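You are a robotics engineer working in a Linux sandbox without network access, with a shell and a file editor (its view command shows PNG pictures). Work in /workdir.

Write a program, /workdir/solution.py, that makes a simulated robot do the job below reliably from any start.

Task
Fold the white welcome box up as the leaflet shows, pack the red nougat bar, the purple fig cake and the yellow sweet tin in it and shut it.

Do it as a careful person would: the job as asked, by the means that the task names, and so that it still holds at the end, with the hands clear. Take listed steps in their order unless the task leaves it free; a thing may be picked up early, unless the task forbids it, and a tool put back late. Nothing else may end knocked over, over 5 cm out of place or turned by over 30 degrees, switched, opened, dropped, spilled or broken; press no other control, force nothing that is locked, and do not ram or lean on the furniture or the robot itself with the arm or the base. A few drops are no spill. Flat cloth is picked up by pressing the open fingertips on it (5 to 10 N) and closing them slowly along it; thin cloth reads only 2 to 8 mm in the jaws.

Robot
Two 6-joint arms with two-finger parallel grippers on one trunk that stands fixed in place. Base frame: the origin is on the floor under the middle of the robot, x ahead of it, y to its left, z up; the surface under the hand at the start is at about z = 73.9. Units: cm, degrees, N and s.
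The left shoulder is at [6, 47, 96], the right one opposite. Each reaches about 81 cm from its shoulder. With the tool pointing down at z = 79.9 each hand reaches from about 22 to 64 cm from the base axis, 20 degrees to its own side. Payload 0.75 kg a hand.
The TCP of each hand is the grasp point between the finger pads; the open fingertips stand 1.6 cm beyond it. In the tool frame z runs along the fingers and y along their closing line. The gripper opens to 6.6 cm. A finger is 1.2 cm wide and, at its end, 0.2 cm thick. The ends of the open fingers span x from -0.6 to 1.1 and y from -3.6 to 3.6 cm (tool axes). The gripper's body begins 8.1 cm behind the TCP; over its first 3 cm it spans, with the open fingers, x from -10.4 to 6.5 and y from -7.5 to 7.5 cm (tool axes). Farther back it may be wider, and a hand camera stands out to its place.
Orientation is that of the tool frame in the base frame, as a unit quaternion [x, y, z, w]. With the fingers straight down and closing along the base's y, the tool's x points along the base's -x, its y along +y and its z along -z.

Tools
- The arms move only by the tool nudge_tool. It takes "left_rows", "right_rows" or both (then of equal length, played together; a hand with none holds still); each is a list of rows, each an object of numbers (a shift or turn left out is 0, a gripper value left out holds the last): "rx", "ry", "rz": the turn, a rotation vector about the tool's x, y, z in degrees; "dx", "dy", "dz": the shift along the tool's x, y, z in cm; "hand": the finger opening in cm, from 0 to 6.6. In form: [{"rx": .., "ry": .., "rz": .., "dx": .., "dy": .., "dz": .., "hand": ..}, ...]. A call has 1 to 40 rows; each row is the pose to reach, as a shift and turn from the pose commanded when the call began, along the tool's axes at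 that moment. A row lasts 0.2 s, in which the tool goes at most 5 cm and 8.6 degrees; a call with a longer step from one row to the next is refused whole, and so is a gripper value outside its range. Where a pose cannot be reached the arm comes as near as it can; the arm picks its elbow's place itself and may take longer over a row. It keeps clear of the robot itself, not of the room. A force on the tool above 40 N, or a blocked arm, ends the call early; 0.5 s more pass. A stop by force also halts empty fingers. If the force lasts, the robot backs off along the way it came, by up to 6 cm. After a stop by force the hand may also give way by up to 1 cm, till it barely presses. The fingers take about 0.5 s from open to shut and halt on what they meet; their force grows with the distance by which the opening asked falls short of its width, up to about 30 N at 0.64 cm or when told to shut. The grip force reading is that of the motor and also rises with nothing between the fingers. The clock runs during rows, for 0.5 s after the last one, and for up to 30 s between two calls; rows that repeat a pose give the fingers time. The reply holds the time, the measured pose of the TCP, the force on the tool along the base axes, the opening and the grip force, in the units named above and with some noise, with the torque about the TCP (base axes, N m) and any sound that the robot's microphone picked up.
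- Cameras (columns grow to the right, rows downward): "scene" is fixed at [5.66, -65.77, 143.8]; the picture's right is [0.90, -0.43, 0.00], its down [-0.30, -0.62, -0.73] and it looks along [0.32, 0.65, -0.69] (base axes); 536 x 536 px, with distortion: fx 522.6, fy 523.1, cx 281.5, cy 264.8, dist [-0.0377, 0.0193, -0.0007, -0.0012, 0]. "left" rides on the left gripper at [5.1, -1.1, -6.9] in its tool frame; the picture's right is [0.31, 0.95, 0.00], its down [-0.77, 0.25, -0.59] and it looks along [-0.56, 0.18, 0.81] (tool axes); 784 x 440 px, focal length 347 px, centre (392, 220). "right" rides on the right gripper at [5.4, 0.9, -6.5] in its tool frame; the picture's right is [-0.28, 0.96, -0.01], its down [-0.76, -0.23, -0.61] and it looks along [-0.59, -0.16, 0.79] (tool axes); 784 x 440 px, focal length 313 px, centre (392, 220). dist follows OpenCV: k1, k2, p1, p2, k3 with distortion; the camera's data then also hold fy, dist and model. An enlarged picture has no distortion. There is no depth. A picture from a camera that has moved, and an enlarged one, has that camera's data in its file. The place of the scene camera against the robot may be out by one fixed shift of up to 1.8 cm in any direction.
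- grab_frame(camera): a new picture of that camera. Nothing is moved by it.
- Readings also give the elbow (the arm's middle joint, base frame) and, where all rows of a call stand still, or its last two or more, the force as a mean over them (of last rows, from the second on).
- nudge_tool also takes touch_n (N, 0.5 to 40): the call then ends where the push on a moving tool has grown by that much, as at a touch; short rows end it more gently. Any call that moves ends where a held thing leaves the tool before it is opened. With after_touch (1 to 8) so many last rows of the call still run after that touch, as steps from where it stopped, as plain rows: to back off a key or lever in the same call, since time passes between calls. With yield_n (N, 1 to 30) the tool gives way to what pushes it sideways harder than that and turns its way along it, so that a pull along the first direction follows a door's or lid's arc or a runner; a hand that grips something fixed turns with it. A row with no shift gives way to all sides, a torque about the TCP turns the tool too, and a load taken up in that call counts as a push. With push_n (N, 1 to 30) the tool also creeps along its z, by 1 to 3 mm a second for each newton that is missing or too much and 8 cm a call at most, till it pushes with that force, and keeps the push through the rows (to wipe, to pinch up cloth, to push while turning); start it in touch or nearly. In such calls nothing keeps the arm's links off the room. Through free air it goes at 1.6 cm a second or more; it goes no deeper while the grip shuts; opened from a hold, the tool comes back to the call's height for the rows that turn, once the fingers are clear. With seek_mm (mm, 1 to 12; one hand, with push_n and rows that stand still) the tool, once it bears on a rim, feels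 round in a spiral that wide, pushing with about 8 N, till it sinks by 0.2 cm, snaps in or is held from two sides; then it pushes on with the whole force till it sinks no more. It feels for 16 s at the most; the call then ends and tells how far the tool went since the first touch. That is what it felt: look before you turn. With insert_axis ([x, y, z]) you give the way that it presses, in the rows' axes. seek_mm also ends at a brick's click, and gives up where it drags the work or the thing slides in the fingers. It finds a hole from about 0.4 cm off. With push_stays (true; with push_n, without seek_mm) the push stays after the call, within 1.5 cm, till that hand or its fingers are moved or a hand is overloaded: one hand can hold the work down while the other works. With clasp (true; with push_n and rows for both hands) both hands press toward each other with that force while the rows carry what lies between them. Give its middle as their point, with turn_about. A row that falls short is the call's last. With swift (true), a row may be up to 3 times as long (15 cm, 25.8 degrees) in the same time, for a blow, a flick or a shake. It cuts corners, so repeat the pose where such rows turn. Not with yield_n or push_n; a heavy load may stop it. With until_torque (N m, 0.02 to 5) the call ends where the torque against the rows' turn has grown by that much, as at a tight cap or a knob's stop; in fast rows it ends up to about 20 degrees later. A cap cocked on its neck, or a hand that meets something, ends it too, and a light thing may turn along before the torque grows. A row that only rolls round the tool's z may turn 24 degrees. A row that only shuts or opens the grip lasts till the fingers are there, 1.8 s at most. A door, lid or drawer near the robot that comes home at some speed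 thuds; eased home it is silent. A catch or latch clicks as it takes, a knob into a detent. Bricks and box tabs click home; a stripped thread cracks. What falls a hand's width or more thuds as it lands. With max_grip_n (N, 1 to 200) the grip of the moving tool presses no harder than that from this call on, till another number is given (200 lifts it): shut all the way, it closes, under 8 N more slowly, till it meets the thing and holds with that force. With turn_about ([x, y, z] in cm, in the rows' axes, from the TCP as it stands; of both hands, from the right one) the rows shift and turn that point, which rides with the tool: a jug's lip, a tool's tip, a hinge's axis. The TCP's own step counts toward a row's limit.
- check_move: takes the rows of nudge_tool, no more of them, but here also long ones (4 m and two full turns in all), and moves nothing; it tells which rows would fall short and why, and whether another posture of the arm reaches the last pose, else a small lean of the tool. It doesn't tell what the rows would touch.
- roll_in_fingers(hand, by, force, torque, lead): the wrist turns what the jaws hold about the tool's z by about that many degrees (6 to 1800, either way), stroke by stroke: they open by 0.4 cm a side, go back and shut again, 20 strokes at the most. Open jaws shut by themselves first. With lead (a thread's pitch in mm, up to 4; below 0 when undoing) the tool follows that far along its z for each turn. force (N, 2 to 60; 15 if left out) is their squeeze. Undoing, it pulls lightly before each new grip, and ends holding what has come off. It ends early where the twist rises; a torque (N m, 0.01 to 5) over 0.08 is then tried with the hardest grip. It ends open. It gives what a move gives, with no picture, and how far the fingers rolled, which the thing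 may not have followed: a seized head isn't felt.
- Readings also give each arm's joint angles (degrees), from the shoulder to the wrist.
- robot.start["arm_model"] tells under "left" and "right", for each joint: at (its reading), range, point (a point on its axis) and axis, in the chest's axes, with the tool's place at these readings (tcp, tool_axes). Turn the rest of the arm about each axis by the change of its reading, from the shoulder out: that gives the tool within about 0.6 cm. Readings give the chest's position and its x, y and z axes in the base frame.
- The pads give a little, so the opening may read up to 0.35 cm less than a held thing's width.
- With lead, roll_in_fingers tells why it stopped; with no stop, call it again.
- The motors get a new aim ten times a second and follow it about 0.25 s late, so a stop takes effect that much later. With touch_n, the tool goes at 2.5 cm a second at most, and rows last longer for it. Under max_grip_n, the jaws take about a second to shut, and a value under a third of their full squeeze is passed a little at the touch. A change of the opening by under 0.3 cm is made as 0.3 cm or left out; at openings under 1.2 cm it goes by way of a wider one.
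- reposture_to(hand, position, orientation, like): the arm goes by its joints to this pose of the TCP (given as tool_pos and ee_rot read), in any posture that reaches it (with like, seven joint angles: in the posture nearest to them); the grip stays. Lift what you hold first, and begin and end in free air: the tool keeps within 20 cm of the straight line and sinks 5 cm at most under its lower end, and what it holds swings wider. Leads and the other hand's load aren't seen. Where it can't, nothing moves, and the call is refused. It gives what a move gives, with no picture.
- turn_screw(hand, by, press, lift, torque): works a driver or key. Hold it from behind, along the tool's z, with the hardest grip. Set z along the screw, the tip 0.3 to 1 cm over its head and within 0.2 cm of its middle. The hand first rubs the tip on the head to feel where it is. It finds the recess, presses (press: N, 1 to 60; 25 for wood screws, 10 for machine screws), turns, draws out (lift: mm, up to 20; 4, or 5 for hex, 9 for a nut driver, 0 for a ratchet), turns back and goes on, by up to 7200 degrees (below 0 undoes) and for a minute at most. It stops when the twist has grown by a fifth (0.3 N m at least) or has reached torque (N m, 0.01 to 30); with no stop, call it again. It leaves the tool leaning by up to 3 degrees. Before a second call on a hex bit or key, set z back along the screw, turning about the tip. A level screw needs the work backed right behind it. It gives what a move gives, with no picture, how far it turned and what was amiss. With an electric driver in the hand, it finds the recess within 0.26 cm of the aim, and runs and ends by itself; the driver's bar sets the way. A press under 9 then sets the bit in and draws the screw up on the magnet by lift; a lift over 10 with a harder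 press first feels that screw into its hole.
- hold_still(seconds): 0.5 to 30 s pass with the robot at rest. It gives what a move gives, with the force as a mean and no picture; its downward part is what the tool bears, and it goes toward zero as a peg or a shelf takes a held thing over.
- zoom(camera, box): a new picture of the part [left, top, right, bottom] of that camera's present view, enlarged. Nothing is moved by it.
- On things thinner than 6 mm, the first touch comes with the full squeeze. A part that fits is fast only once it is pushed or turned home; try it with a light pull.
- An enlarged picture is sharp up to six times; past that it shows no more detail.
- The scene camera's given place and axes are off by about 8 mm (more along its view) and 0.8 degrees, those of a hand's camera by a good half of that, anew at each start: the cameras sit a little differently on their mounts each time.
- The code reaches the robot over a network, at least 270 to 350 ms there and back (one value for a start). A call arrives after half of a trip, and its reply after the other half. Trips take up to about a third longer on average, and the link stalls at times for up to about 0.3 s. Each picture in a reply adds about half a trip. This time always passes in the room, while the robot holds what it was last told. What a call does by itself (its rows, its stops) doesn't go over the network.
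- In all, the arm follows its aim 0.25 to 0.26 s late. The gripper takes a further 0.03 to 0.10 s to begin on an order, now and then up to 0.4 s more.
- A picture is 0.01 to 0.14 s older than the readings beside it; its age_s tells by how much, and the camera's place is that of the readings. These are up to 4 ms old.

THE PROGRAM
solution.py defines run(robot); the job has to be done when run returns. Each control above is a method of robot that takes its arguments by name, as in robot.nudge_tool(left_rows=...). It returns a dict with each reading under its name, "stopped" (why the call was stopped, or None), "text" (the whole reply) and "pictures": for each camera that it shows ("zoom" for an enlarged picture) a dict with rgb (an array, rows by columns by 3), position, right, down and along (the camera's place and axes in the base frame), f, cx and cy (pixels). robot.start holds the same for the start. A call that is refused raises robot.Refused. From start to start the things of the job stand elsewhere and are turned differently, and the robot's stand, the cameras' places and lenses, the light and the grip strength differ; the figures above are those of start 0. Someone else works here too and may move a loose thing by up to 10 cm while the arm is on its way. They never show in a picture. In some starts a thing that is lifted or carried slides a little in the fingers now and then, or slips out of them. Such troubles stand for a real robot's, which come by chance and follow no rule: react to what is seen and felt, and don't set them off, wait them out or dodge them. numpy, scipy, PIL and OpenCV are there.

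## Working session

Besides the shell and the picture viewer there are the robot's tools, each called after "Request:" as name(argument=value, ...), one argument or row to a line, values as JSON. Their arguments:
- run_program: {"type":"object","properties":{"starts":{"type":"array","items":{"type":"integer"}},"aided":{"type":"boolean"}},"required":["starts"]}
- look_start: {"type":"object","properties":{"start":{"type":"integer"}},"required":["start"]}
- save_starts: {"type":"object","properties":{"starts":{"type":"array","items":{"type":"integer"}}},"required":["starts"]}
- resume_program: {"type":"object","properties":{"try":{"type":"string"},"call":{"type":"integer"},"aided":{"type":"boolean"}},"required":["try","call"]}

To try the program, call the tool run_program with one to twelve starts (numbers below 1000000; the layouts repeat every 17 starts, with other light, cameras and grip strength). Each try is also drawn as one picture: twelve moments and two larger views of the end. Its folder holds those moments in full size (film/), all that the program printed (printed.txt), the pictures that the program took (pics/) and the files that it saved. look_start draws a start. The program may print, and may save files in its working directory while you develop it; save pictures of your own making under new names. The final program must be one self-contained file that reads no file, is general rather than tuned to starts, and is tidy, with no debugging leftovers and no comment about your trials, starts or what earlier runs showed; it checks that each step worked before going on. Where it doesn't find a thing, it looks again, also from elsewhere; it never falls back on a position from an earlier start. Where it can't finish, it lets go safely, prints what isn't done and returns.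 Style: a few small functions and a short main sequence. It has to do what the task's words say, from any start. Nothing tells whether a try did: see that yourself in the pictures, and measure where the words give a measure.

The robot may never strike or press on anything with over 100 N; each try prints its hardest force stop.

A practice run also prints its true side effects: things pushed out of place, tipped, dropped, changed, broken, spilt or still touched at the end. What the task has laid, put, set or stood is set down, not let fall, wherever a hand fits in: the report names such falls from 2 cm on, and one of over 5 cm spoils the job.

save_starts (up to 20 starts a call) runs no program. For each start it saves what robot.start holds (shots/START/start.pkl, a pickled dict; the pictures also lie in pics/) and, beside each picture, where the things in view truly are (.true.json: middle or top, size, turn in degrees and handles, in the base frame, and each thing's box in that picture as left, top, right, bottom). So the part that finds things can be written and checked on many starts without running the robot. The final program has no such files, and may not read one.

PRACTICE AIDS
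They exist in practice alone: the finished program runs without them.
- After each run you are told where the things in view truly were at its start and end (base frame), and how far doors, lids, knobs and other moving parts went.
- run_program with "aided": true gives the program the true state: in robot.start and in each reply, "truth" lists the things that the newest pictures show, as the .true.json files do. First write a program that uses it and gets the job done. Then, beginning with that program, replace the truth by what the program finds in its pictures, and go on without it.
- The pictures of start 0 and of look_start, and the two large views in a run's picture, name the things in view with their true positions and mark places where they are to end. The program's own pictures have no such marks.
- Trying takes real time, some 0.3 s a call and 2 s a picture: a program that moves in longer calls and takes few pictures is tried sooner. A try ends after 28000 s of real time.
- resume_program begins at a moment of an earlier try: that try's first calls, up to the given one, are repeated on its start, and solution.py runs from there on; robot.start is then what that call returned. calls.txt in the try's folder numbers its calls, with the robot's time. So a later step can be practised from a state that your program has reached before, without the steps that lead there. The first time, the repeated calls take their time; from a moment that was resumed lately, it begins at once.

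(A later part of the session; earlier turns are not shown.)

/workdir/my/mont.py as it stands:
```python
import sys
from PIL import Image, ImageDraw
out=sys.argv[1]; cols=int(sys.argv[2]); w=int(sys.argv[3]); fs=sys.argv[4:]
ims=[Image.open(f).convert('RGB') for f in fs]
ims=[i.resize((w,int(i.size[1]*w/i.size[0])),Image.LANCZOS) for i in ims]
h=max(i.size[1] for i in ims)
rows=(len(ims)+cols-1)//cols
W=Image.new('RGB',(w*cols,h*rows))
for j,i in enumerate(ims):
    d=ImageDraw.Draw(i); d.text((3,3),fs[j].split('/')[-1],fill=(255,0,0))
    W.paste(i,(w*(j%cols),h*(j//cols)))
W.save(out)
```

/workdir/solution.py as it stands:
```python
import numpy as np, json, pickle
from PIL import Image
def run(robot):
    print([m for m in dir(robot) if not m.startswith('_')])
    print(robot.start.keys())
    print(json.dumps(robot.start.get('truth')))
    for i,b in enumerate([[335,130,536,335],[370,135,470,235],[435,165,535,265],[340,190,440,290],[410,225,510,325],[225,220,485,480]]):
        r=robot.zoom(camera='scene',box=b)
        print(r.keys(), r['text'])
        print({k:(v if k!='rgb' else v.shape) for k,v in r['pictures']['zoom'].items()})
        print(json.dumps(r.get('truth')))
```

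View /workdir/my/m.png

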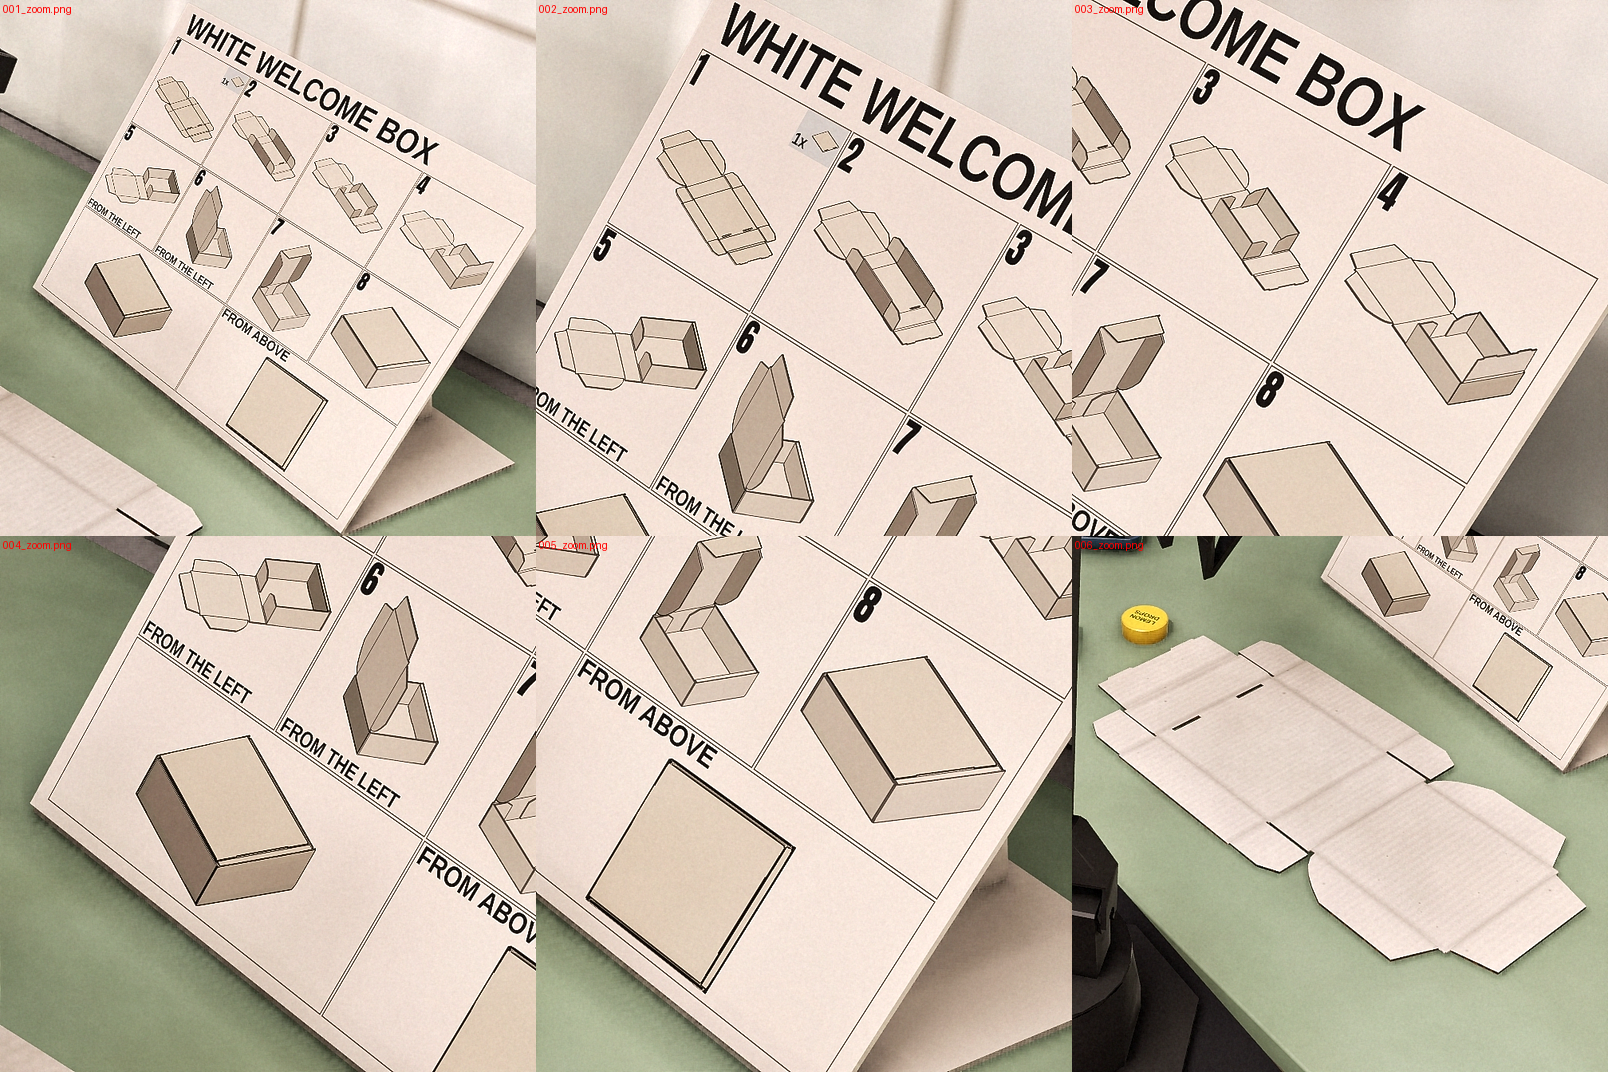

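View /workdir/runs/002_start10/film.png

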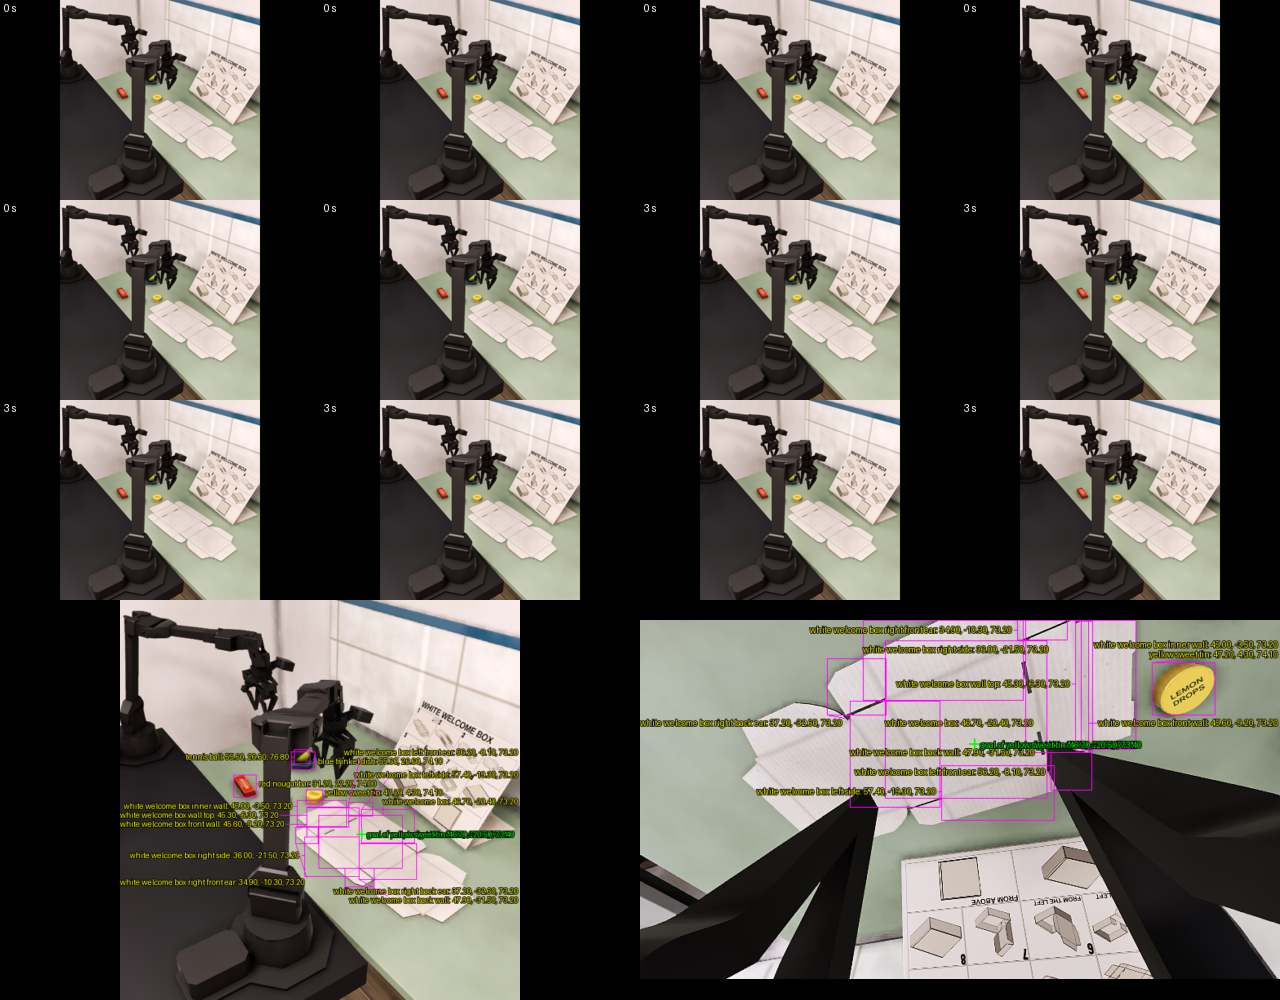

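```bash
cd /workdir && python3 -c "
import json,pickle,numpy as np,cv2,scipy
print(cv2.__version__,scipy.__version__,np.__version__)
np.set_printoptions(precision=2,suppress=True)
from collections import defaultdict
G=defaultdict(list)
for i in range(17):
    d=pickle.load(open(f'shots/{i}/start.pkl','rb'))
    m=d['arm_model']
    P=np.array(m['left']['point']+[m['left']['tcp']])
    print(i,m['left']['point'][1],m['right']['point'][1],d['chest position'],np.linalg.norm(np.diff(P,axis=0),axis=1))
    T={}
    for c in ['scene','left','right']:
        for t in json.load(open(f'shots/{i}/pics/000_{c}.true.json'))['things']: T[t['name']]=t
    b=T['white welcome box']; c=np.array(b['centre'])
    fw=np.array(T['white welcome box wall top']['centre'])-np.array(T['white welcome box back wall']['centre'])
    th=np.arctan2(-fw[0],fw[1])
    R=np.array([[np.cos(th),-np.sin(th),0],[np.sin(th),np.cos(th),0],[0,0,1]])
    for n,t in T.items():
        if 'moves' in t:
            G[n].append(np.r_[(np.array(t['centre'])-c)@R,(np.array(t['pivot'])-c)@R,np.array(t['axis'])@R,(np.array(t.get('handles',[c])[0])-c)@R])
for n,v in G.items(): print(n[18:],len(v),np.mean(v,0))
"; which gcc g++ cc; python3 -c "import numba"; python3 -c "import matplotlib"; ls $(python3 -c "import numpy,os;print(os.path.dirname(os.path.dirname(numpy.__file__)))")
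```

```text
4.12.0 1.16.1 2.3.5
0 [6.0, 47.0, 0.0] [6.0, -47.0, 0.0] [0.0, -0.01, 95.98] [ 4.8   0.   30.59 19.99 10.   10.47  9.5 ]
1 [6.0, 47.0, 0.0] [6.0, -47.0, 0.0] [0.01, -0.01, 96.0] [ 4.81  0.   30.58 20.   10.   10.47  9.5 ]
2 [6.0, 47.0, 0.0] [6.0, -47.0, 0.0] [-0.0, 0.01, 95.99] [ 4.81  0.   30.59 20.   10.   10.48  9.5 ]
3 [6.0, 47.0, 0.0] [6.0, -47.0, 0.0] [-0.01, -0.01, 95.99] [ 4.81  0.   30.59 20.   10.   10.47  9.5 ]
4 [6.0, 47.0, 0.0] [6.0, -47.0, 0.0] [0.01, -0.01, 95.99] [ 4.81  0.   30.58 20.   10.01 10.47  9.5 ]
5 [6.0, 47.0, 0.0] [6.0, -47.0, 0.0] [-0.01, -0.01, 96.02] [ 4.8   0.   30.58 20.   10.   10.47  9.5 ]
6 [6.0, 47.0, 0.0] [6.0, -47.0, 0.0] [-0.01, 0.01, 96.02] [ 4.8   0.   30.59 19.99 10.01 10.47  9.5 ]
7 [6.0, 47.0, 0.0] [6.0, -47.0, 0.0] [-0.01, 0.0, 96.01] [ 4.81  0.   30.58 20.   10.01 10.48  9.5 ]
8 [6.0, 47.0, 0.0] [6.0, -47.0, 0.0] [-0.01, -0.01, 96.01] [ 4.81  0.   30.58 20.   10.   10.47  9.5 ]
9 [6.0, 47.0, 0.0] [6.0, -47.0, 0.0] [-0.02, -0.01, 95.99] [ 4.8   0.   30.58 19.99 10.   10.48  9.49]
10 [6.0, 47.0, 0.0] [6.0, -47.0, 0.0] [0.01, -0.01, 95.99] [ 4.81  0.   30.58 20.   10.   10.48  9.5 ]
11 [6.0, 47.0, 0.0] [6.0, -47.0, 0.0] [0.01, 0.02, 96.0] [ 4.81  0.   30.59 20.   10.   10.48  9.5 ]
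12 [6.0, 47.0, 0.0] [6.0, -47.0, 0.0] [-0.01, -0.01, 96.01] [ 4.8   0.   30.58 20.   10.01 10.47  9.5 ]
13 [6.0, 47.0, 0.0] [6.0, -47.0, 0.0] [0.02, 0.0, 96.01] [ 4.8   0.   30.58 20.   10.   10.47  9.5 ]
14 [6.0, 47.0, 0.0] [6.0, -47.0, 0.0] [-0.0, 0.0, 96.0] [ 4.8   0.   30.58 20.   10.   10.47  9.5 ]
15 [6.0, 47.0, 0.0] [6.0, -47.0, 0.0] [0.01, 0.01, 96.01] [ 4.8   0.   30.59 20.   10.   10.47  9.5 ]
16 [6.0, 47.0, 0.0] [6.0, -47.0, 0.0] [-0.01, -0.0, 95.98] [ 4.8   0.   30.59 20.   10.   10.48  9.5 ]
left side 17 [10.71  0.    0.    8.15  0.01  0.   -0.   -1.    0.    0.    0.    0.  ]
front wall 16 [ 0.02 11.23  0.    0.    8.67  0.    1.   -0.    0.    0.    0.    0.  ]
left front ear 15 [10.7  11.24  0.   10.78  8.3   0.    1.   -0.    0.    9.66 13.52  0.  ]
wall top 17 [ 0.01 14.13  0.    0.01 13.75  0.    1.   -0.    0.    0.    0.    0.  ]
back wall 17 [  0.01 -11.23   0.    -0.01  -8.65   0.    -1.     0.     0.     0.
   0.     0.  ]
left back ear 15 [ 10.7  -11.2    0.    10.77  -8.33   0.    -1.     0.     0.     9.67
 -13.38   0.  ]
inner wall 14 [ 0.02 16.95  0.    0.01 14.43  0.    1.   -0.    0.    0.03 18.66  0.  ]
lid 9 [ -0.05 -21.92   0.    -0.02 -13.75   0.    -1.     0.     0.     0.
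   0.     0.  ]
left lid wing 4 [  9.63 -22.26   0.     7.66 -21.95   0.     0.    -1.     0.    11.15
 -23.46   0.  ]
right front ear 14 [-10.7   11.27   0.   -10.78   8.33   0.     1.    -0.     0.   -10.27
  13.53   0.  ]
right side 15 [-10.72   0.     0.    -8.15   0.02   0.     0.     1.     0.     0.
   0.     0.  ]
right back ear 13 [-10.7  -11.17   0.   -10.78  -8.31   0.    -1.     0.     0.   -10.27
 -13.35   0.  ]
right lid wing 6 [ -9.66 -22.26   0.    -7.69 -21.93   0.     0.     1.     0.   -11.19
 -23.44   0.  ]
OpenGL
PIL
__pycache__
absl
absl_py-2.2.2.dist-info
etils
etils-1.12.0.dist-info
fsspec
fsspec-2024.12.0.dist-info
glfw
glfw-2.10.0.dist-info
importlib_resources
importlib_resources-6.4.4.dist-info
mujoco
mujoco-3.10.0.dist-info
mujoco.libs
numpy
numpy-2.3.5.dist-info
numpy.libs
pillow-12.3.0.dist-info
pillow.libs
pyopengl-3.1.10.dist-info
scipy
scipy-1.16.1.dist-info
scipy.libs
typing_extensions-4.15.0.dist-info
typing_extensions.py
zipp
zipp-3.21.0.dist-infowhich: no gcc in (/usr/local/sbin:/usr/local/bin:/usr/sbin:/usr/bin:/sbin:/bin)
which: no g++ in (/usr/local/sbin:/usr/local/bin:/usr/sbin:/usr/bin:/sbin:/bin)
which: no cc in (/usr/local/sbin:/usr/local/bin:/usr/sbin:/usr/bin:/sbin:/bin)
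Traceback (most recent call last):
  File "<string>", line 1, in <module>
    import numba
ModuleNotFoundError: No module named 'numba'
Traceback (most recent call last):
  File "<string>", line 1, in <module>
    import matplotlib
ModuleNotFoundError: No module named 'matplotlib'
```

```bash
cd /workdir && cat > my/lib0.py <<'EOF'
import numpy as np, json, pickle, time
from scipy.spatial.transform import Rotation as Rot
LOG=open('log.txt','w')
def log(*a):
    print(*a,file=LOG,flush=True)
def pose(R,p):
    T=np.eye(4);T[:3,:3]=R;T[:3,3]=p;return T
def rv(v): return Rot.from_rotvec(np.radians(v)).as_matrix()
DOWN=np.diag([-1.,1,-1])
class Bot:
    def __init__(s,robot):
        s.r=robot; s.last=robot.start
        s.cmd={h:s.meas(h) for h in('left','right')}
        s.grip={h:s.last[h+'_grip_width'] for h in('left','right')}
    def meas(s,h):
        return pose(Rot.from_quat(s.last[h+'_ee_rot']).as_matrix(),s.last[h+'_tool_pos'])
    def go(s,step=2.5,ang=7,n=None,**kw):
        tg={h:kw.pop(h) for h in('left','right') if h in kw}
        gr={h:kw.pop(h[0]+'g',s.grip[h]) for h in tg}
        N=1
        for h,T in tg.items():
            D=np.linalg.inv(s.cmd[h])@T
            N=max(N,int(np.ceil(np.linalg.norm(D[:3,3])/step)),int(np.ceil(np.degrees(Rot.from_matrix(D[:3,:3]).magnitude())/ang)))
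        N=max(N,n or 1)
        for h,T in tg.items():
            D=np.linalg.inv(s.cmd[h])@T; v=np.degrees(Rot.from_matrix(D[:3,:3]).as_rotvec())
            kw[h+'_rows']=[dict(zip(('dx','dy','dz','rx','ry','rz','hand'),map(float,[*(D[:3,3]*k/N),*(v*k/N),gr[h]]))) for k in range(1,N+1)]
            s.cmd[h]=T; s.grip[h]=gr[h]
        t=time.time()
        s.last=s.r.nudge_tool(**kw)
        log('real',round(time.time()-t,2),'rows',N,list(s.last.get('pictures',{})))
        for h in tg:
            m=s.meas(h); log(' ',h,'err',np.round(m[:3,3]-s.cmd[h][:3,3],2),np.round(np.degrees(Rot.from_matrix(m[:3,:3]@s.cmd[h][:3,:3].T).as_rotvec()),1),s.last[h+'_contact_force'],s.last[h+'_joint angles'],s.last['stopped'])
        return s.last
EOF
cat my/lib0.py > solution.py; cat >> solution.py <<'EOF'
def run(robot):
    b=Bot(robot)
    r=b.go(right=pose(rv([0,35,0])@DOWN,[30,-14,108]),left=pose(rv([0,35,0])@DOWN,[32,22,108]))
    log(r['text'])
    t=time.time(); r=robot.grab_frame(camera='right'); log(time.time()-t,r['text'])
    t=time.time(); r=robot.grab_frame(camera='left'); log(time.time()-t,r['text'])
    r=robot.check_move(right_rows=[dict(dz=10),dict(dx=-80)]); log(r)
    r=b.go(right=pose(DOWN,[32,-5,85]),rg=0)
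    r=robot.grab_frame(camera='right')
    r=robot.zoom(camera='scene',box=[160,180,340,360])
    r=b.go(right=pose(DOWN,[32,-5,73]),step=0.5,touch_n=6)
    log(r['text'])
    r=robot.hold_still(seconds=1); log(r['text'])
    r=robot.nudge_tool(right_rows=[dict(dz=0)]*3); log(r['text'])
    r=robot.grab_frame(camera='right')
    r=robot.zoom(camera='scene',box=[190,250,290,350])
    r=robot.nudge_tool(right_rows=[dict(dz=-k) for k in (1,2,3,4,5,5,5)]); log(r['text'])
EOF
```

```text
(no output)
```

Request:
run_program(
  starts=[11],
  aided=true,
)

```text
start 11: the program ran to its end; ended at 20 s after 13 calls; force stops 0; side effects: none; picture: runs/003_start11/film.png
truly, at the start (base frame, cm): white welcome box middle [31.9, -5.5, 73.8], turned -180.0 degrees; red nougat bar middle [23.4, 24.8, 74.6], turned -79.0 degrees; white welcome box inside top [31.9, -5.7, 74.0], turned -180.0 degrees; purple fig cake middle [32.1, 43.4, 74.7], turned -91.0 degrees; yellow sweet tin middle [33.0, 29.5, 74.7], turned 93.0 degrees; white welcome box left side middle [42.6, -5.5, 73.8], turned to -0.0 degrees (shut 90.0, open 0.0); white welcome box front wall middle [31.9, 5.7, 73.8], turned to -0.0 degrees (shut 90.0, open 0.0); white welcome box left front ear middle [42.6, 5.7, 73.8], turned to -0.0 degrees (shut 90.0, open 0.0); white welcome box wall top middle [31.9, 8.6, 73.8], turned to -0.0 degrees (shut 90.0, open 0.0); white welcome box back wall middle [31.9, -16.8, 73.8], turned to -0.0 degrees (shut 90.0, open 0.0); white welcome box right side middle [21.2, -5.5, 73.8], turned to -0.0 degrees (shut 90.0, open 0.0); white welcome box left back ear middle [42.6, -16.7, 73.8], turned to 0.0 degrees (shut 90.0, open 0.0); white welcome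 box inner wall middle [31.9, 11.4, 73.8], turned to -0.0 degrees (shut 90.0, open 0.0); white welcome box right front ear middle [21.2, 5.7, 73.8], turned to -0.0 degrees (shut 90.0, open 0.0); tennis ball middle [55.2, 31.5, 77.4], turned 118.0 degrees; white welcome box right back ear middle [21.2, -16.7, 73.8], turned to 0.0 degrees (shut 90.0, open 0.0)
truly, at the end (base frame, cm): white welcome box middle [31.9, -5.5, 73.9], turned -180.0 degrees; red nougat bar middle [23.4, 24.8, 74.6], turned -79.0 degrees; white welcome box inside top [31.9, -5.7, 74.0], turned -180.0 degrees; purple fig cake middle [32.1, 43.4, 74.7], turned -91.0 degrees; yellow sweet tin middle [33.0, 29.5, 74.7], turned 93.0 degrees; white welcome box left side middle [42.6, -5.5, 73.9], turned to 0.0 degrees (shut 90.0, open 0.0); white welcome box back wall middle [31.9, -16.8, 73.8], turned to -0.0 degrees (shut 90.0, open 0.0); white welcome box right side middle [21.1, -5.6, 73.9], turned to 0.0 degrees (shut 90.0, open 0.0); white welcome box front wall middle [31.9, 5.7, 73.9], turned to 0.0 degrees (shut 90.0, open 0.0); white welcome box wall top middle [31.8, 8.6, 73.9], turned to -0.0 degrees (shut 90.0, open 0.0); white welcome box left back ear middle [42.6, -16.7, 73.9], turned to 0.0 degrees (shut 90.0, open 0.0); white welcome box right back ear middle [21.2, -16.7, 73.9], turned to 0.0 degrees (shut 90.0, open 0.0); white welcome box left front ear middle [42.6, 5.7, 73.9], turned to 0.0 degrees (shut 90.0, open 0.0); white welcome box right front ear middle [21.2, 5.7, 73.9], turned to 0.0 degrees (shut 90.0, open 0.0); white welcome box inner wall middle [31.8, 11.4, 73.9], turned to -0.0 degrees (shut 90.0, open 0.0); white welcome box lid middle [31.9, -27.5, 73.8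], turned to 0.0 degrees (shut 90.0, open 0.0)
truly, parts that move: white welcome box left side turns from 90 (shut) to 0 (open) degrees: -0 at the start, -0 to -0 on the way, 0 at the end; white welcome box front wall turns from 90 (shut) to 0 (open) degrees: -0 at the start, -0 to -0 on the way, 0 at the end; white welcome box left front ear turns from 90 (shut) to 0 (open) degrees: -0 at the start, -0 to -0 on the way, 0 at the end; white welcome box wall top turns from 90 (shut) to 0 (open) degrees: -0 at the start, -0 to -0 on the way, -0 at the end; white welcome box back wall turns from 90 (shut) to 0 (open) degrees: -0 at the start, -0 to -0 on the way, -0 at the end; white welcome box right side turns from 90 (shut) to 0 (open) degrees: -0 at the start, -0 to -0 on the way, 0 at the end; white welcome box left back ear turns from 90 (shut) to 0 (open) degrees: 0 at the start, 0 to 0 on the way, 0 at the end; white welcome box inner wall turns from 90 (shut) to 0 (open) degrees: -0 at the start, -0 to -0 on the way, -0 at the end
```

```bash
cd /workdir && ls runs/003_start11 runs/003_start11/pics | tr '\n' ' '; grep -v -E "^(left_|chest|right_elbow|right_grip)" runs/003_start11/log.txt | cut -c1-700; cat runs/003_start11/calls.txt
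```

```text
runs/003_start11: calls.txt film film.png log.txt pics printed.txt solution.py  runs/003_start11/pics: 000_left.json 000_left.png 000_right.json 000_right.png 000_scene.json 000_scene.png 002_right.json 002_right.png 003_left.json 003_left.png 007_right.json 007_right.png 008_zoom.json 008_zoom.png 013_right.json 013_right.png 014_zoom.json 014_zoom.png real 1.03 rows 7 []
  left err [0.09 0.2  0.05] [ 0.2 -0.4 -0.2] [-8.3, 6.1, -4.7] [33.6, 18.2, 0.0, 68.3, 21.4, 121.6, 40.3] None
  right err [ 0.32  0.22 -0.5 ] [-0.1  0.3  0. ] [13.1, 11.5, 3.4] [42.8, 27.6, 0.0, 54.8, 27.5, 122.0, 52.5] None
time: 2.2
right_tool_pos: [30.32, -13.78, 107.5]
right_ee_rot: [0.0, 0.953, -0.001, -0.303]
right_contact_force: [13.1, 11.5, 3.4]
right_torque: [0.07, -0.24, -0.1]
right_joint angles: [42.8, 27.6, 0.0, 54.8, 27.5, 122.0, 52.5]
left joints allow a turn about the tool's z of: [210.0, -130.0]
right joints allow a turn about the tool's z of: [120.0, -220.0]
0.7031331062316895 taken
0.6486575603485107 taken
{'stopped': None, 'text': 'right hand would fall short: row 2 (row 2: joint 2, 5 at its end (1 is at the shoulder); short by 57.8 cm and 0.0 degrees; no clear posture reaches the last pose from here)', 'right hand would fall short': 'row 2 (row 2: joint 2, 5 at its end (1 is at the shoulder); short by 57.8 cm and 0.0 degrees; no clear posture reaches the last pose from here)', 'truth': [{'name': 'white welcome box', 'centre': [31.9, -5.5, 73.8], 'size': [16.3, 17.3, 0.3], 'yaw': -180.0, 'tilt': 0, 'foot_top_z': [73.7, 74.0]}, {'name': 'red nougat bar', 'centre': [23.4, 24.8, 74.6], 'size': [11.0, 3.8, 1.9], 'yaw': -79.0, 'tilt': 0, 'foot_top_z': [73.7, 75.6]}, {'name': 'white welcome box ins
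real 1.35 rows 10 []
  right err [0.01 0.22 0.82] [ 0.7 -0.1  0.3] [1.2, 0.5, 2.5] [58.2, 34.1, 0.0, 78.8, 0.3, 66.5, 57.7] None
real 2.97 rows 24 []
  right err [0.21 0.35 2.6 ] [ 0.6 -0.2  0.2] [2.2, 3.3, 2.2] [58.2, 44.6, 0.0, 81.4, 0.2, 53.4, 57.8] stopped in row 23 (right hand): the force on the tool changed by as much as was asked; the commanded pose now lies on the row's line, as far along as the tool got
time: 12.9
right_tool_pos: [32.21, -4.65, 75.6]
right_ee_rot: [-0.002, 1.0, 0.005, 0.002]
right_contact_force: [2.2, 3.3, 2.2]
right_torque: [0.13, 0.02, -0.03]
right_joint angles: [58.2, 44.6, 0.0, 81.4, 0.2, 53.4, 57.8]
right joints allow a turn about the tool's z of: [110.0, -230.0]
stopped in row 23 (right hand): the force on the tool changed by as much as was asked; the commanded pose now lies on the row's line, as far along as the tool got
time: 14.7
right_tool_pos: [32.18, -4.77, 75.6]
right_ee_rot: [-0.002, 1.0, 0.003, 0.002]
right_contact_force: [1.4, 3.7, 0.2]
right_mean force: [1.26, 2.44, -0.18]
right_torque: [0.19, -0.06, -0.04]
right_joint angles: [58.2, 44.6, 0.0, 81.4, 0.0, 53.7, 58.0]
time: 16.1
right_tool_pos: [32.18, -4.77, 75.6]
right_ee_rot: [-0.002, 1.0, 0.003, 0.002]
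right_contact_force: [1.2, 2.2, -1.2]
right_mean force: [1.52, 2.55, -0.62]
right_torque: [0.17, -0.05, -0.05]
right_joint angles: [58.2, 44.6, 0.0, 81.4, 0.0, 53.7, 58.0]
right joints allow a turn about the tool's z of: [110.0, -230.0]
time: 19.4
right_tool_pos: [31.84, -5.26, 79.46]
right_ee_rot: [-0.002, 1.0, -0.008, -0.004]
right_contact_force: [4.0, 5.3, -6.8]
right_mean force: [3.43, 5.56, -5.9]
right_torque: [0.22, -0.05, -0.04]
right_joint angles: [58.2, 40.1, 0.0, 81.4, 0.0, 59.6, 58.0]
right joints allow a turn about the tool's z of: [110.0, -230.0]
1 2.2 s nudge_tool
2 2.6 s grab_frame
3 3.2 s grab_frame
4 3.6 s check_move
5 6.5 s nudge_tool
6 6.9 s grab_frame
7 7.4 s zoom
8 12.9 s nudge_tool
9 14.7 s hold_still
10 16.1 s nudge_tool
11 16.5 s grab_frame
12 16.9 s zoom
13 19.4 s nudge_tool
```

```bash
cd /workdir && python3 my/mont.py my/m.png 2 784 runs/003_start11/pics/{002_right,003_left,007_right,013_right}.png;  python3 my/mont.py my/m2.png 2 536 runs/003_start11/pics/{008_zoom,014_zoom}.png
```

```text
(no output)
```

View /workdir/my/m.png

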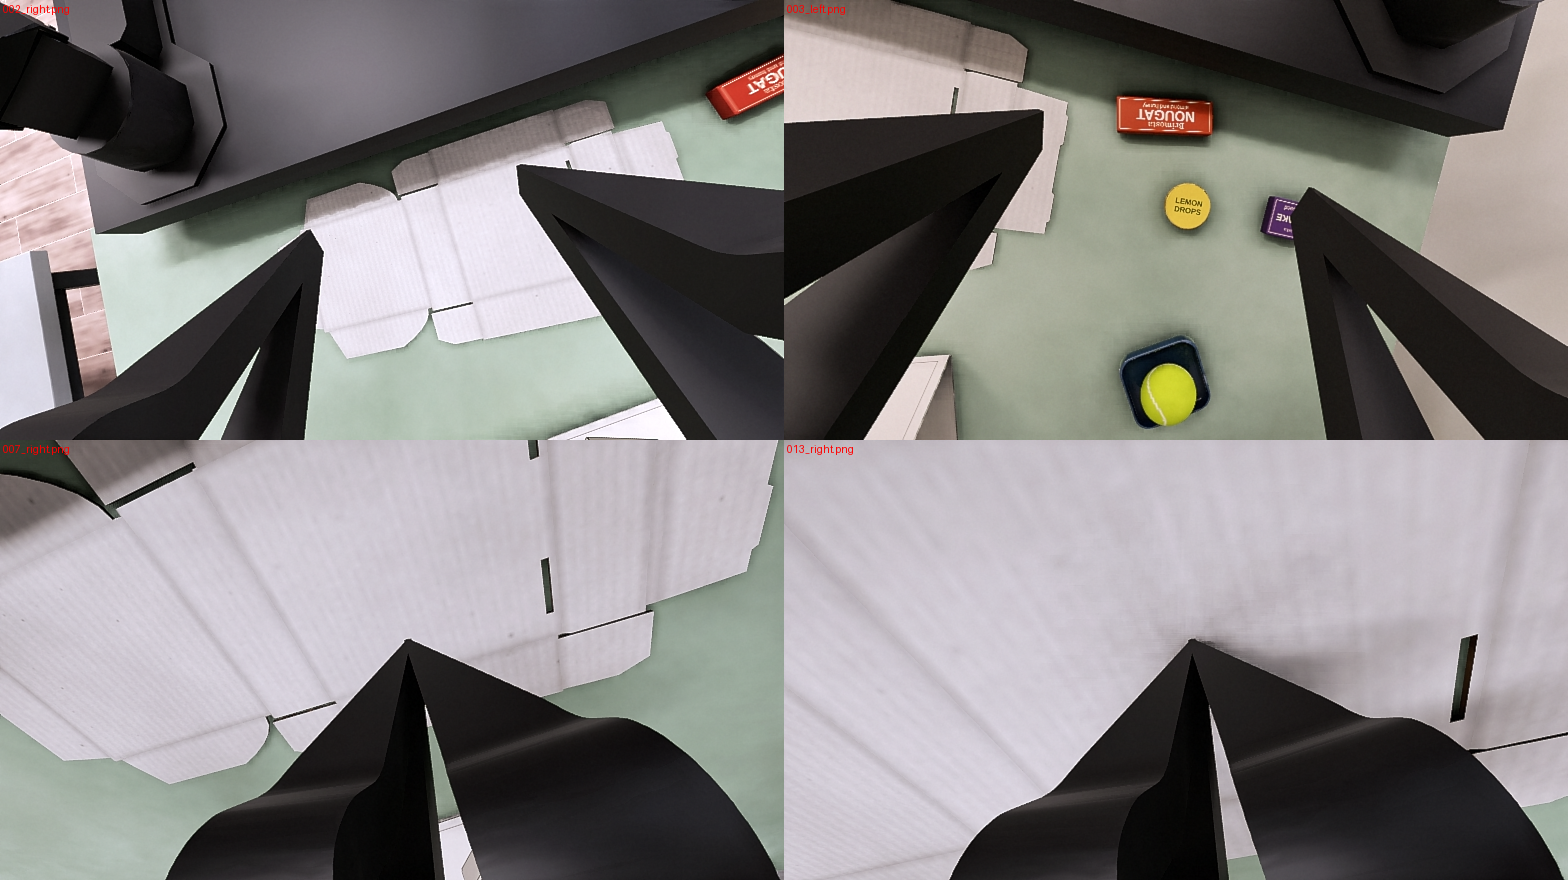

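View /workdir/my/m2.png

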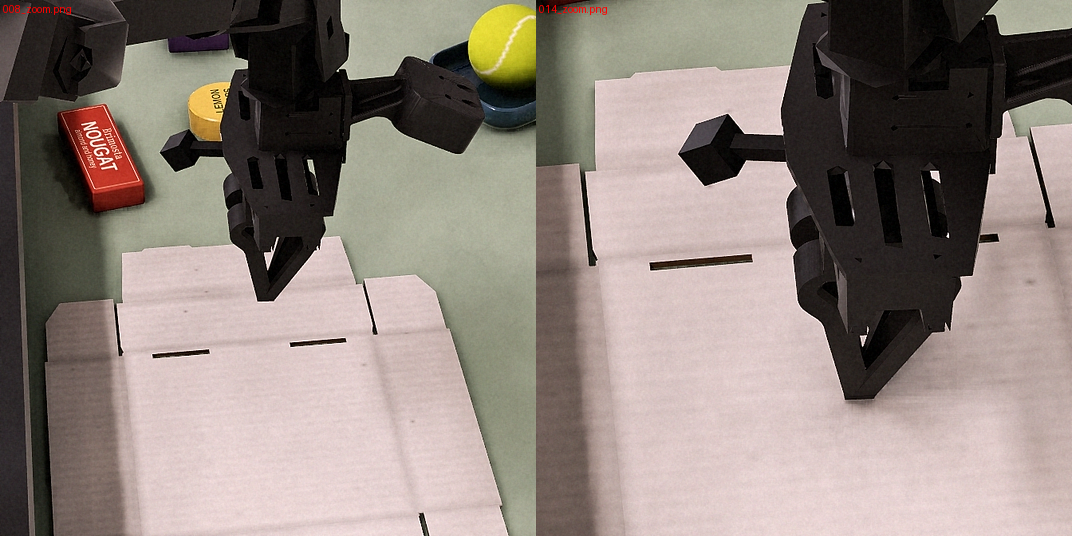

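```bash
cd /workdir && cat > my/lib0.py <<'EOF'
import numpy as np, json, pickle, time, cv2
from scipy.spatial.transform import Rotation as Rot
np.set_printoptions(precision=2,suppress=True,linewidth=200)
HANDS=('left','right')
def log(*a):
    with open('log.txt','a') as f: print(*a,file=f)
def pose(R,p):
    T=np.eye(4);T[:3,:3]=R;T[:3,3]=p;return T
def rv(v): return Rot.from_rotvec(np.radians(v)).as_matrix()
def rx(a): return rv([a,0,0])
def ry(a): return rv([0,a,0])
def rz(a): return rv([0,0,a])
def unit(v): v=np.asarray(v,float); return v/np.linalg.norm(v)
def rvec(R): return np.degrees(Rot.from_matrix(R).as_rotvec())
inv=np.linalg.inv
DOWN=np.diag([-1.,1,-1])
E=np.array([[0,0,1.],[0,1,0],[-1,0,0]])
SH={'left':np.array([6,47,96.]),'right':np.array([6,-47,96.])}
SG={'left':np.array([-1,1,1,-1,1,-1]),'right':np.ones(6)}
LO=np.array([-175,-104,2,-175,-105,-175]);HI=np.array([175,70,178,175,126,175])
def fk(h,q):
    R=rz(q[0])@ry(q[1]); p=SH[h]+R@[5.955,0,30]
    R=R@ry(q[2]-90); p=p+R@[30,0,0]
    R=R@rx(q[3])@ry(q[4])@rx(q[5]); p=p+R@[19.974,0,0]
    return pose(R@E,p)
def ik(h,T,near=None):
    w=T[:3,3]-19.974*T[:3,2]-SH[h]
    q0=np.degrees(np.arctan2(w[1],w[0])); r=np.hypot(w[0],w[1]); d=np.linalg.norm(w); a=np.hypot(5.955,30); b=30
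    al=np.degrees(np.arccos(np.clip((a*a+d*d-b*b)/(2*a*d),-1,1))); ga=np.degrees(np.arccos(np.clip((a*a+b*b-d*d)/(2*a*b),-1,1)))
    off=np.degrees(np.arctan2(5.955,30))
    q1=90-np.degrees(np.arctan2(w[2],r))-al-off; q2=180-ga+off
    M=(rz(q0)@ry(q1+q2-90)).T@T[:3,:3]@E.T
    q4=np.degrees(np.arccos(np.clip(M[0,0],-1,1))); q3=np.degrees(np.arctan2(M[1,0],-M[2,0])); q5=np.degrees(np.arctan2(M[0,1],M[0,2]))
    return np.array([q0,q1,q2,q3,q4,q5])
def frame(z,y):
    z=unit(z); y=unit(np.asarray(y)-z*np.dot(y,z)); return np.c_[np.cross(y,z),y,z]
def at(R,p,tip=(0,0,1.6)):
    return pose(R,np.asarray(p,float)-R@np.asarray(tip,float))
def lerp(A,B,t):
    return pose(A[:3,:3]@rv(t*rvec(A[:3,:3].T@B[:3,:3])),A[:3,3]+(B[:3,3]-A[:3,3])*t)
class Bot:
    def __init__(s,robot):
        s.r=robot; s.last=robot.start; s.rec=[]; s.n=0
        s.cmd={h:s.meas(h) for h in HANDS}
        s.grip={h:s.last[h+'_grip_width'] for h in HANDS}
    def sync(s):
        for h in HANDS:
            T=s.meas(h)
            s.last=s.r.reposture_to(hand=h,position=list(map(float,T[:3,3])),orientation=list(map(float,Rot.from_matrix(T[:3,:3]).as_quat())))
            s.cmd[h]=T; s.show(h)
    def meas(s,h):
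        return pose(Rot.from_quat(s.last[h+'_ee_rot']).as_matrix(),s.last[h+'_tool_pos'])
    def q(s,h): return np.delete(s.last[h+'_joint angles'],2)*SG[h]
    def show(s,h):
        m=s.meas(h); qc=ik(h,s.cmd[h])
        log(' ',s.last['time'],h[0],'err',m[:3,3]-s.cmd[h][:3,3],'F',s.last.get(h+'_mean force',s.last[h+'_contact_force']),'q',np.round(qc).astype(int),'dq',ik(h,m)-qc,s.last['stopped'] or '')
    def go(s,step=2.5,ang=7,n=None,hold=0,**kw):
        tg={h:kw.pop(h) for h in HANDS if h in kw}
        gr={h:kw.pop(h[0]+'g',s.grip[h]) for h in tg}
        N=1
        for h,T in tg.items():
            D=inv(s.cmd[h])@T
            N=max(N,int(np.ceil(np.linalg.norm(D[:3,3])/step)),int(np.ceil(np.linalg.norm(rvec(D[:3,:3]))/ang)))
        N=max(N,n or 1)
        for h,T in tg.items():
            D=inv(s.cmd[h])@T; v=rvec(D[:3,:3])
            kw[h+'_rows']=[dict(zip(('dx','dy','dz','rx','ry','rz','hand'),map(float,[*(D[:3,3]*k/N),*(v*k/N),gr[h]]))) for k in list(range(1,N+1))+[N]*hold]
            s.cmd[h]=T; s.grip[h]=gr[h]
        s.last=s.r.nudge_tool(**kw)
        for h in tg: s.show(h)
        return s.last
    def zoom(s,p,half):
        c=s.r.start['pictures']['scene']; d=np.asarray(p)-c['position']; z=d@c['along']
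        u=c['cx']+c['f']*(d@c['right'])/z; v=c['cy']+c['f']*(d@c['down'])/z; k=c['f']*half/z
        return s.r.zoom(camera='scene',box=[int(max(0,u-k)),int(max(0,v-k)),int(min(536,u+k)),int(min(536,v+k))])
EOF
cat my/lib0.py > solution.py; cat >> solution.py <<'EOF'
def run(robot):
    b=Bot(robot); b.sync()
    cam=robot.start['pictures']['scene']['position']
    b.go(right=pose(DOWN,[30,-55,100]))
    P=np.array([40,-10,86.]); v=unit(P-cam); out=[]
    zz=np.cross(v,[0,0,1.]); zz=unit(np.cross(v,zz))
    zz=unit(zz+0.6*np.array([1,0,0])-0.6*v*v[0])
    for y,g in ((v,0),(np.cross(v,zz),0),(np.cross(v,zz),6.6)):
        R=frame(zz,y); b.go(left=at(R,P,(0,0,-4)),lg=g,hold=4)
        r=b.zoom(P,12); out.append((b.meas('left'),r['pictures']['zoom'],b.last['left_grip_width']))
    pickle.dump(out,open('sil.pkl','wb'))
    b.go(left=pose(DOWN,[35,10,90]),hold=2)
    for p in ([35,10,85],[35,10,85],[35,10,90],[35,10,90],[40,10,90],[35,10,90],[35,0,90],[35,10,90],[25,20,80],[25,20,82],[25,20,80],[40,0,80],[40,0,82],[40,0,80],[40,0,80]):
        b.go(left=pose(DOWN,p),hold=2)
    b.last=robot.hold_still(seconds=5); b.show('left')
EOF
```

```text
(no output)
```

Request:
run_program(
  starts=[1],
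)

```text
start 1: the program ran to its end; ended at 53 s after 26 calls; force stops 0; side effects: none; picture: runs/004_start1/film.png
truly, at the start (base frame, cm): white welcome box middle [40.7, -24.0, 74.0], turned 162.0 degrees; red nougat bar middle [38.0, 25.9, 74.8], turned -131.0 degrees; white welcome box inside top [40.7, -24.1, 74.1], turned 162.0 degrees; purple fig cake middle [44.0, 9.7, 74.8], turned 175.0 degrees; yellow sweet tin middle [32.3, 7.5, 74.8], turned 10.0 degrees; white welcome box right front ear middle [33.9, -10.0, 74.0], turned to -0.0 degrees (shut 90.0, open 0.0); white welcome box right side middle [30.5, -20.8, 74.0], turned to -0.0 degrees (shut 90.0, open 0.0); white welcome box inner wall middle [45.8, -7.8, 74.0], turned to -0.0 degrees (shut 90.0, open 0.0); white welcome box wall top middle [45.0, -10.5, 74.0], turned to -0.0 degrees (shut 90.0, open 0.0); white welcome box front wall middle [44.1, -13.3, 74.0], turned to -0.0 degrees (shut 90.0, open 0.0); white welcome box right back ear middle [27.1, -31.4, 74.0], turned to 0.0 degrees (shut 90.0, open 0.0); white welcome box back wall middle [37.3, -34.7, 74.0], turned to -0.0 degrees (shut 90.0, open 0.0); tennis ball middle [60.6, 10.1, 77.5], turned 108.0 degrees; white welcome box left side middle [50.9, -27.2, 74.0], turned to -0.0 degrees (shut 90.0, open 0.0); blue trinket dish middle [60.6, 10.1, 74.8], turned -72.0 degrees; white welcome box left front ear middle [54.3, -16.5, 74.0], turned to -0.0 degrees (shut 90.0, open 0.0)
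truly, at the end (base frame, cm): white welcome box middle [40.7, -24.0, 74.0], turned 162.0 degrees; red nougat bar middle [38.0, 25.9, 74.8], turned -131.0 degrees; white welcome box inside top [40.7, -24.1, 74.1], turned 162.0 degrees; purple fig cake middle [44.0, 9.7, 74.8], turned 175.0 degrees; yellow sweet tin middle [32.3, 7.5, 74.8], turned 10.0 degrees; white welcome box inner wall middle [45.8, -7.8, 74.0], turned to -0.0 degrees (shut 90.0, open 0.0); white welcome box wall top middle [45.0, -10.5, 74.0], turned to -0.0 degrees (shut 90.0, open 0.0); white welcome box front wall middle [44.1, -13.3, 74.0], turned to -0.0 degrees (shut 90.0, open 0.0); tennis ball middle [60.6, 10.1, 77.5], turned 108.0 degrees; white welcome box left front ear middle [54.3, -16.5, 74.0], turned to -0.0 degrees (shut 90.0, open 0.0); blue trinket dish middle [60.6, 10.1, 74.8], turned -72.0 degrees; white welcome box right side middle [30.5, -20.8, 74.0], turned to -0.0 degrees (shut 90.0, open 0.0); white welcome box lid flap middle [31.0, -54.7, 74.0], turned to 0.0 degrees (shut 90.0, open 0.0); white welcome box lid middle [34.1, -44.9, 74.0], turned to 0.0 degrees (shut 90.0, open 0.0); white welcome box right lid wing middle [24.8, -42.3, 74.0], turned to 0.0 degrees (shut 90.0, open 0.0); white welcome box left lid wing middle [43.2, -48.1, 74.0], turned to 0.0 degrees (shut 90.0, open 0.0)
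truly, parts that move: white welcome box right front ear turns from 90 (shut) to 0 (open) degrees: -0 at the start, -0 to -0 on the way, -0 at the end; white welcome box right side turns from 90 (shut) to 0 (open) degrees: -0 at the start, -0 to -0 on the way, -0 at the end; white welcome box inner wall turns from 90 (shut) to 0 (open) degrees: -0 at the start, -0 to -0 on the way, -0 at the end; white welcome box wall top turns from 90 (shut) to 0 (open) degrees: -0 at the start, -0 to -0 on the way, -0 at the end; white welcome box front wall turns from 90 (shut) to 0 (open) degrees: -0 at the start, -0 to -0 on the way, -0 at the end; white welcome box right back ear turns from 90 (shut) to 0 (open) degrees: 0 at the start, 0 to 0 on the way, 0 at the end; white welcome box back wall turns from 90 (shut) to 0 (open) degrees: -0 at the start, -0 to -0 on the way, -0 at the end; white welcome box left side turns from 90 (shut) to 0 (open) degrees: -0 at the start, -0 to -0 on the way, -0 at the end
```

```bash
cd /workdir && cat runs/004_start1/log.txt; cat > my/sil.py <<'EOF'
import pickle,numpy as np,cv2
out=pickle.load(open('runs/004_start1/sil.pkl','rb'))
ims=[]
for k,(T,c,w) in enumerate(out):
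    S=30; g=np.mgrid[-16*S:3*S,-12*S:9*S]/S
    P=np.zeros(g.shape[1:]+(3,)); P[...,2]=g[0]; P[...,0 if k==0 else 1]=g[1]
    d=P@T[:3,:3].T+T[:3,3]-c['position']; z=d@c['along']
    im=cv2.remap(c['rgb'],(c['cx']+c['f']*(d@c['right'])/z).astype('f'),(c['cy']+c['f']*(d@c['down'])/z).astype('f'),cv2.INTER_CUBIC)
    im=(255*(im/255.)**0.55).astype('uint8')
    for i in range(-16,3):
        for j in range(-12,9): cv2.circle(im,((j+12)*S,(i+16)*S),2 if i%5==0 and j%5==0 else 1,(255,0,0) if i and j else (0,0,255),-1)
    ims.append(im)
cv2.imwrite('my/m.png',np.hstack(ims)[...,::-1])
EOF
python3 my/sil.py
```

```text
  0.9 l err [-0.01  0.02 -0.36] F [-2.1, 0.8, 1.6] q [-55  29  62   0  90 -55] dq [-0.    0.32  0.17  0.01 -0.07 -0.  ] 
  1.9 r err [ 0.03  0.   -0.2 ] F [-0.1, -0.2, 2.5] q [41  7 86  0 88 40] dq [-0.02  0.28  0.02 -0.03  0.03 -0.01] 
  5.5 r err [-0.06  0.12 -0.15] F [-0.5, 0.4, 4.0] q [-18 -19 121   0  78 -18] dq [ 0.44  0.23  0.1  -0.29  0.18  0.5 ] 
  9.3 l err [-0.19  0.59 -1.24] F [-6.4, 12.19, 3.35] q [-61  53  60  20  23 -79] dq [ 0.08  0.52  0.57 -0.51  0.85  0.56] 
  14.0 l err [-0.04  0.44 -1.1 ] F [-2.27, 5.32, 3.07] q [ -61   53   60   20   23 -169] dq [ 0.09  0.56  0.65  0.6  -0.06 -0.59] 
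  16.6 l err [-0.07  0.42 -1.11] F [-1.78, 3.82, 1.83] q [ -61   53   60   20   23 -169] dq [ 0.09  0.6   0.52  0.19  0.09 -0.32] 
  21.3 l err [-0.02  0.24 -1.7 ] F [8.62, -10.31, -3.09] q [-52  27  83   0  70 -52] dq [ 0.25  1.96  0.18 -0.23 -0.38 -0.35] 
  22.9 l err [-0.03  0.15 -0.25] F [0.96, -0.77, 3.49] q [-52  31  87   0  63 -52] dq [ 0.14  0.22  0.14 -0.15  0.03 -0.25] 
  24.3 l err [-0.03  0.15 -0.25] F [1.13, -1.29, 3.75] q [-52  31  87   0  63 -52] dq [ 0.14  0.22  0.14 -0.15  0.03 -0.25] 
  25.9 l err [-0.33  0.61 -1.91] F [0.96, -0.99, -5.51] q [-52  27  83   0  70 -52] dq [ 0.13  1.68  1.12  0.03 -0.35 -0.22] 
  27.3 l err [-0.33  0.61 -1.91] F [0.79, -0.81, -6.1] q [-52  27  83   0  70 -52] dq [ 0.13  1.68  1.12  0.03 -0.35 -0.22] 
  28.9 l err [-0.26  0.36 -0.73] F [-8.15, 8.8, -0.66] q [-47  33  72   0  75 -47] dq [ 0.01  0.23  1.06  0.12 -0.31 -0.25] 
  30.5 l err [-0.22  0.29 -1.6 ] F [8.68, -11.08, -1.65] q [-52  27  83   0  70 -52] dq [-0.02  1.83  0.22  0.08  0.08  0.18] 
  32.5 l err [-0.18  0.31 -0.83] F [-7.78, 12.99, -0.73] q [-58  45  51   0  84 -58] dq [-0.02  0.27  1.1   0.09 -0.35  0.19] 
  34.5 l err [-0.26  0.17 -1.66] F [8.44, -11.27, -2.1] q [-52  27  83   0  70 -52] dq [-0.18  2.06 -0.04  0.14  0.21 -0.45] 
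  37.1 l err [-0.2   0.4  -0.78] F [5.02, -7.02, -5.57] q [-55  16 125   0  39 -55] dq [ 0.07  1.35  0.02  0.11  0.12 -0.01] 
  38.5 l err [-0.41  0.71 -1.03] F [1.02, -0.49, -6.94] q [-55  13 124   0  43 -55] dq [ 0.08  1.37  0.73  0.12 -0.19 -0.01] 
  39.9 l err [ 0.03  0.1  -0.14] F [0.97, -0.62, 4.22] q [-55  16 125   0  39 -55] dq [ 0.08  0.29 -0.09  0.16  0.14 -0.05] 
  43.2 l err [-0.41  0.27 -0.85] F [-9.54, 12.96, 2.01] q [-54  59  44   0  77 -54] dq [-0.2   0.39  0.9   0.07 -0.21 -0.21] 
  44.5 l err [-0.58  0.57 -2.21] F [-3.12, 4.26, -3.62] q [-54  57  43   0  80 -54] dq [-0.14  1.65  1.08  0.02 -0.35 -0.15] 
  46.0 l err [-0.28  0.14 -0.54] F [1.74, -2.88, 2.31] q [-54  59  44   0  77 -54] dq [-0.19  0.38  0.32  0.12  0.07 -0.21] 
  47.4 l err [-0.28  0.14 -0.54] F [0.35, -0.63, 3.39] q [-54  59  44   0  77 -54] dq [-0.19  0.38  0.32  0.12  0.07 -0.21] 
  53.1 l err [-0.28  0.14 -0.54] F [0.45, -0.73, 3.34] q [-54  59  44   0  77 -54] dq [-0.19  0.38  0.32  0.12  0.07 -0.21] 
```

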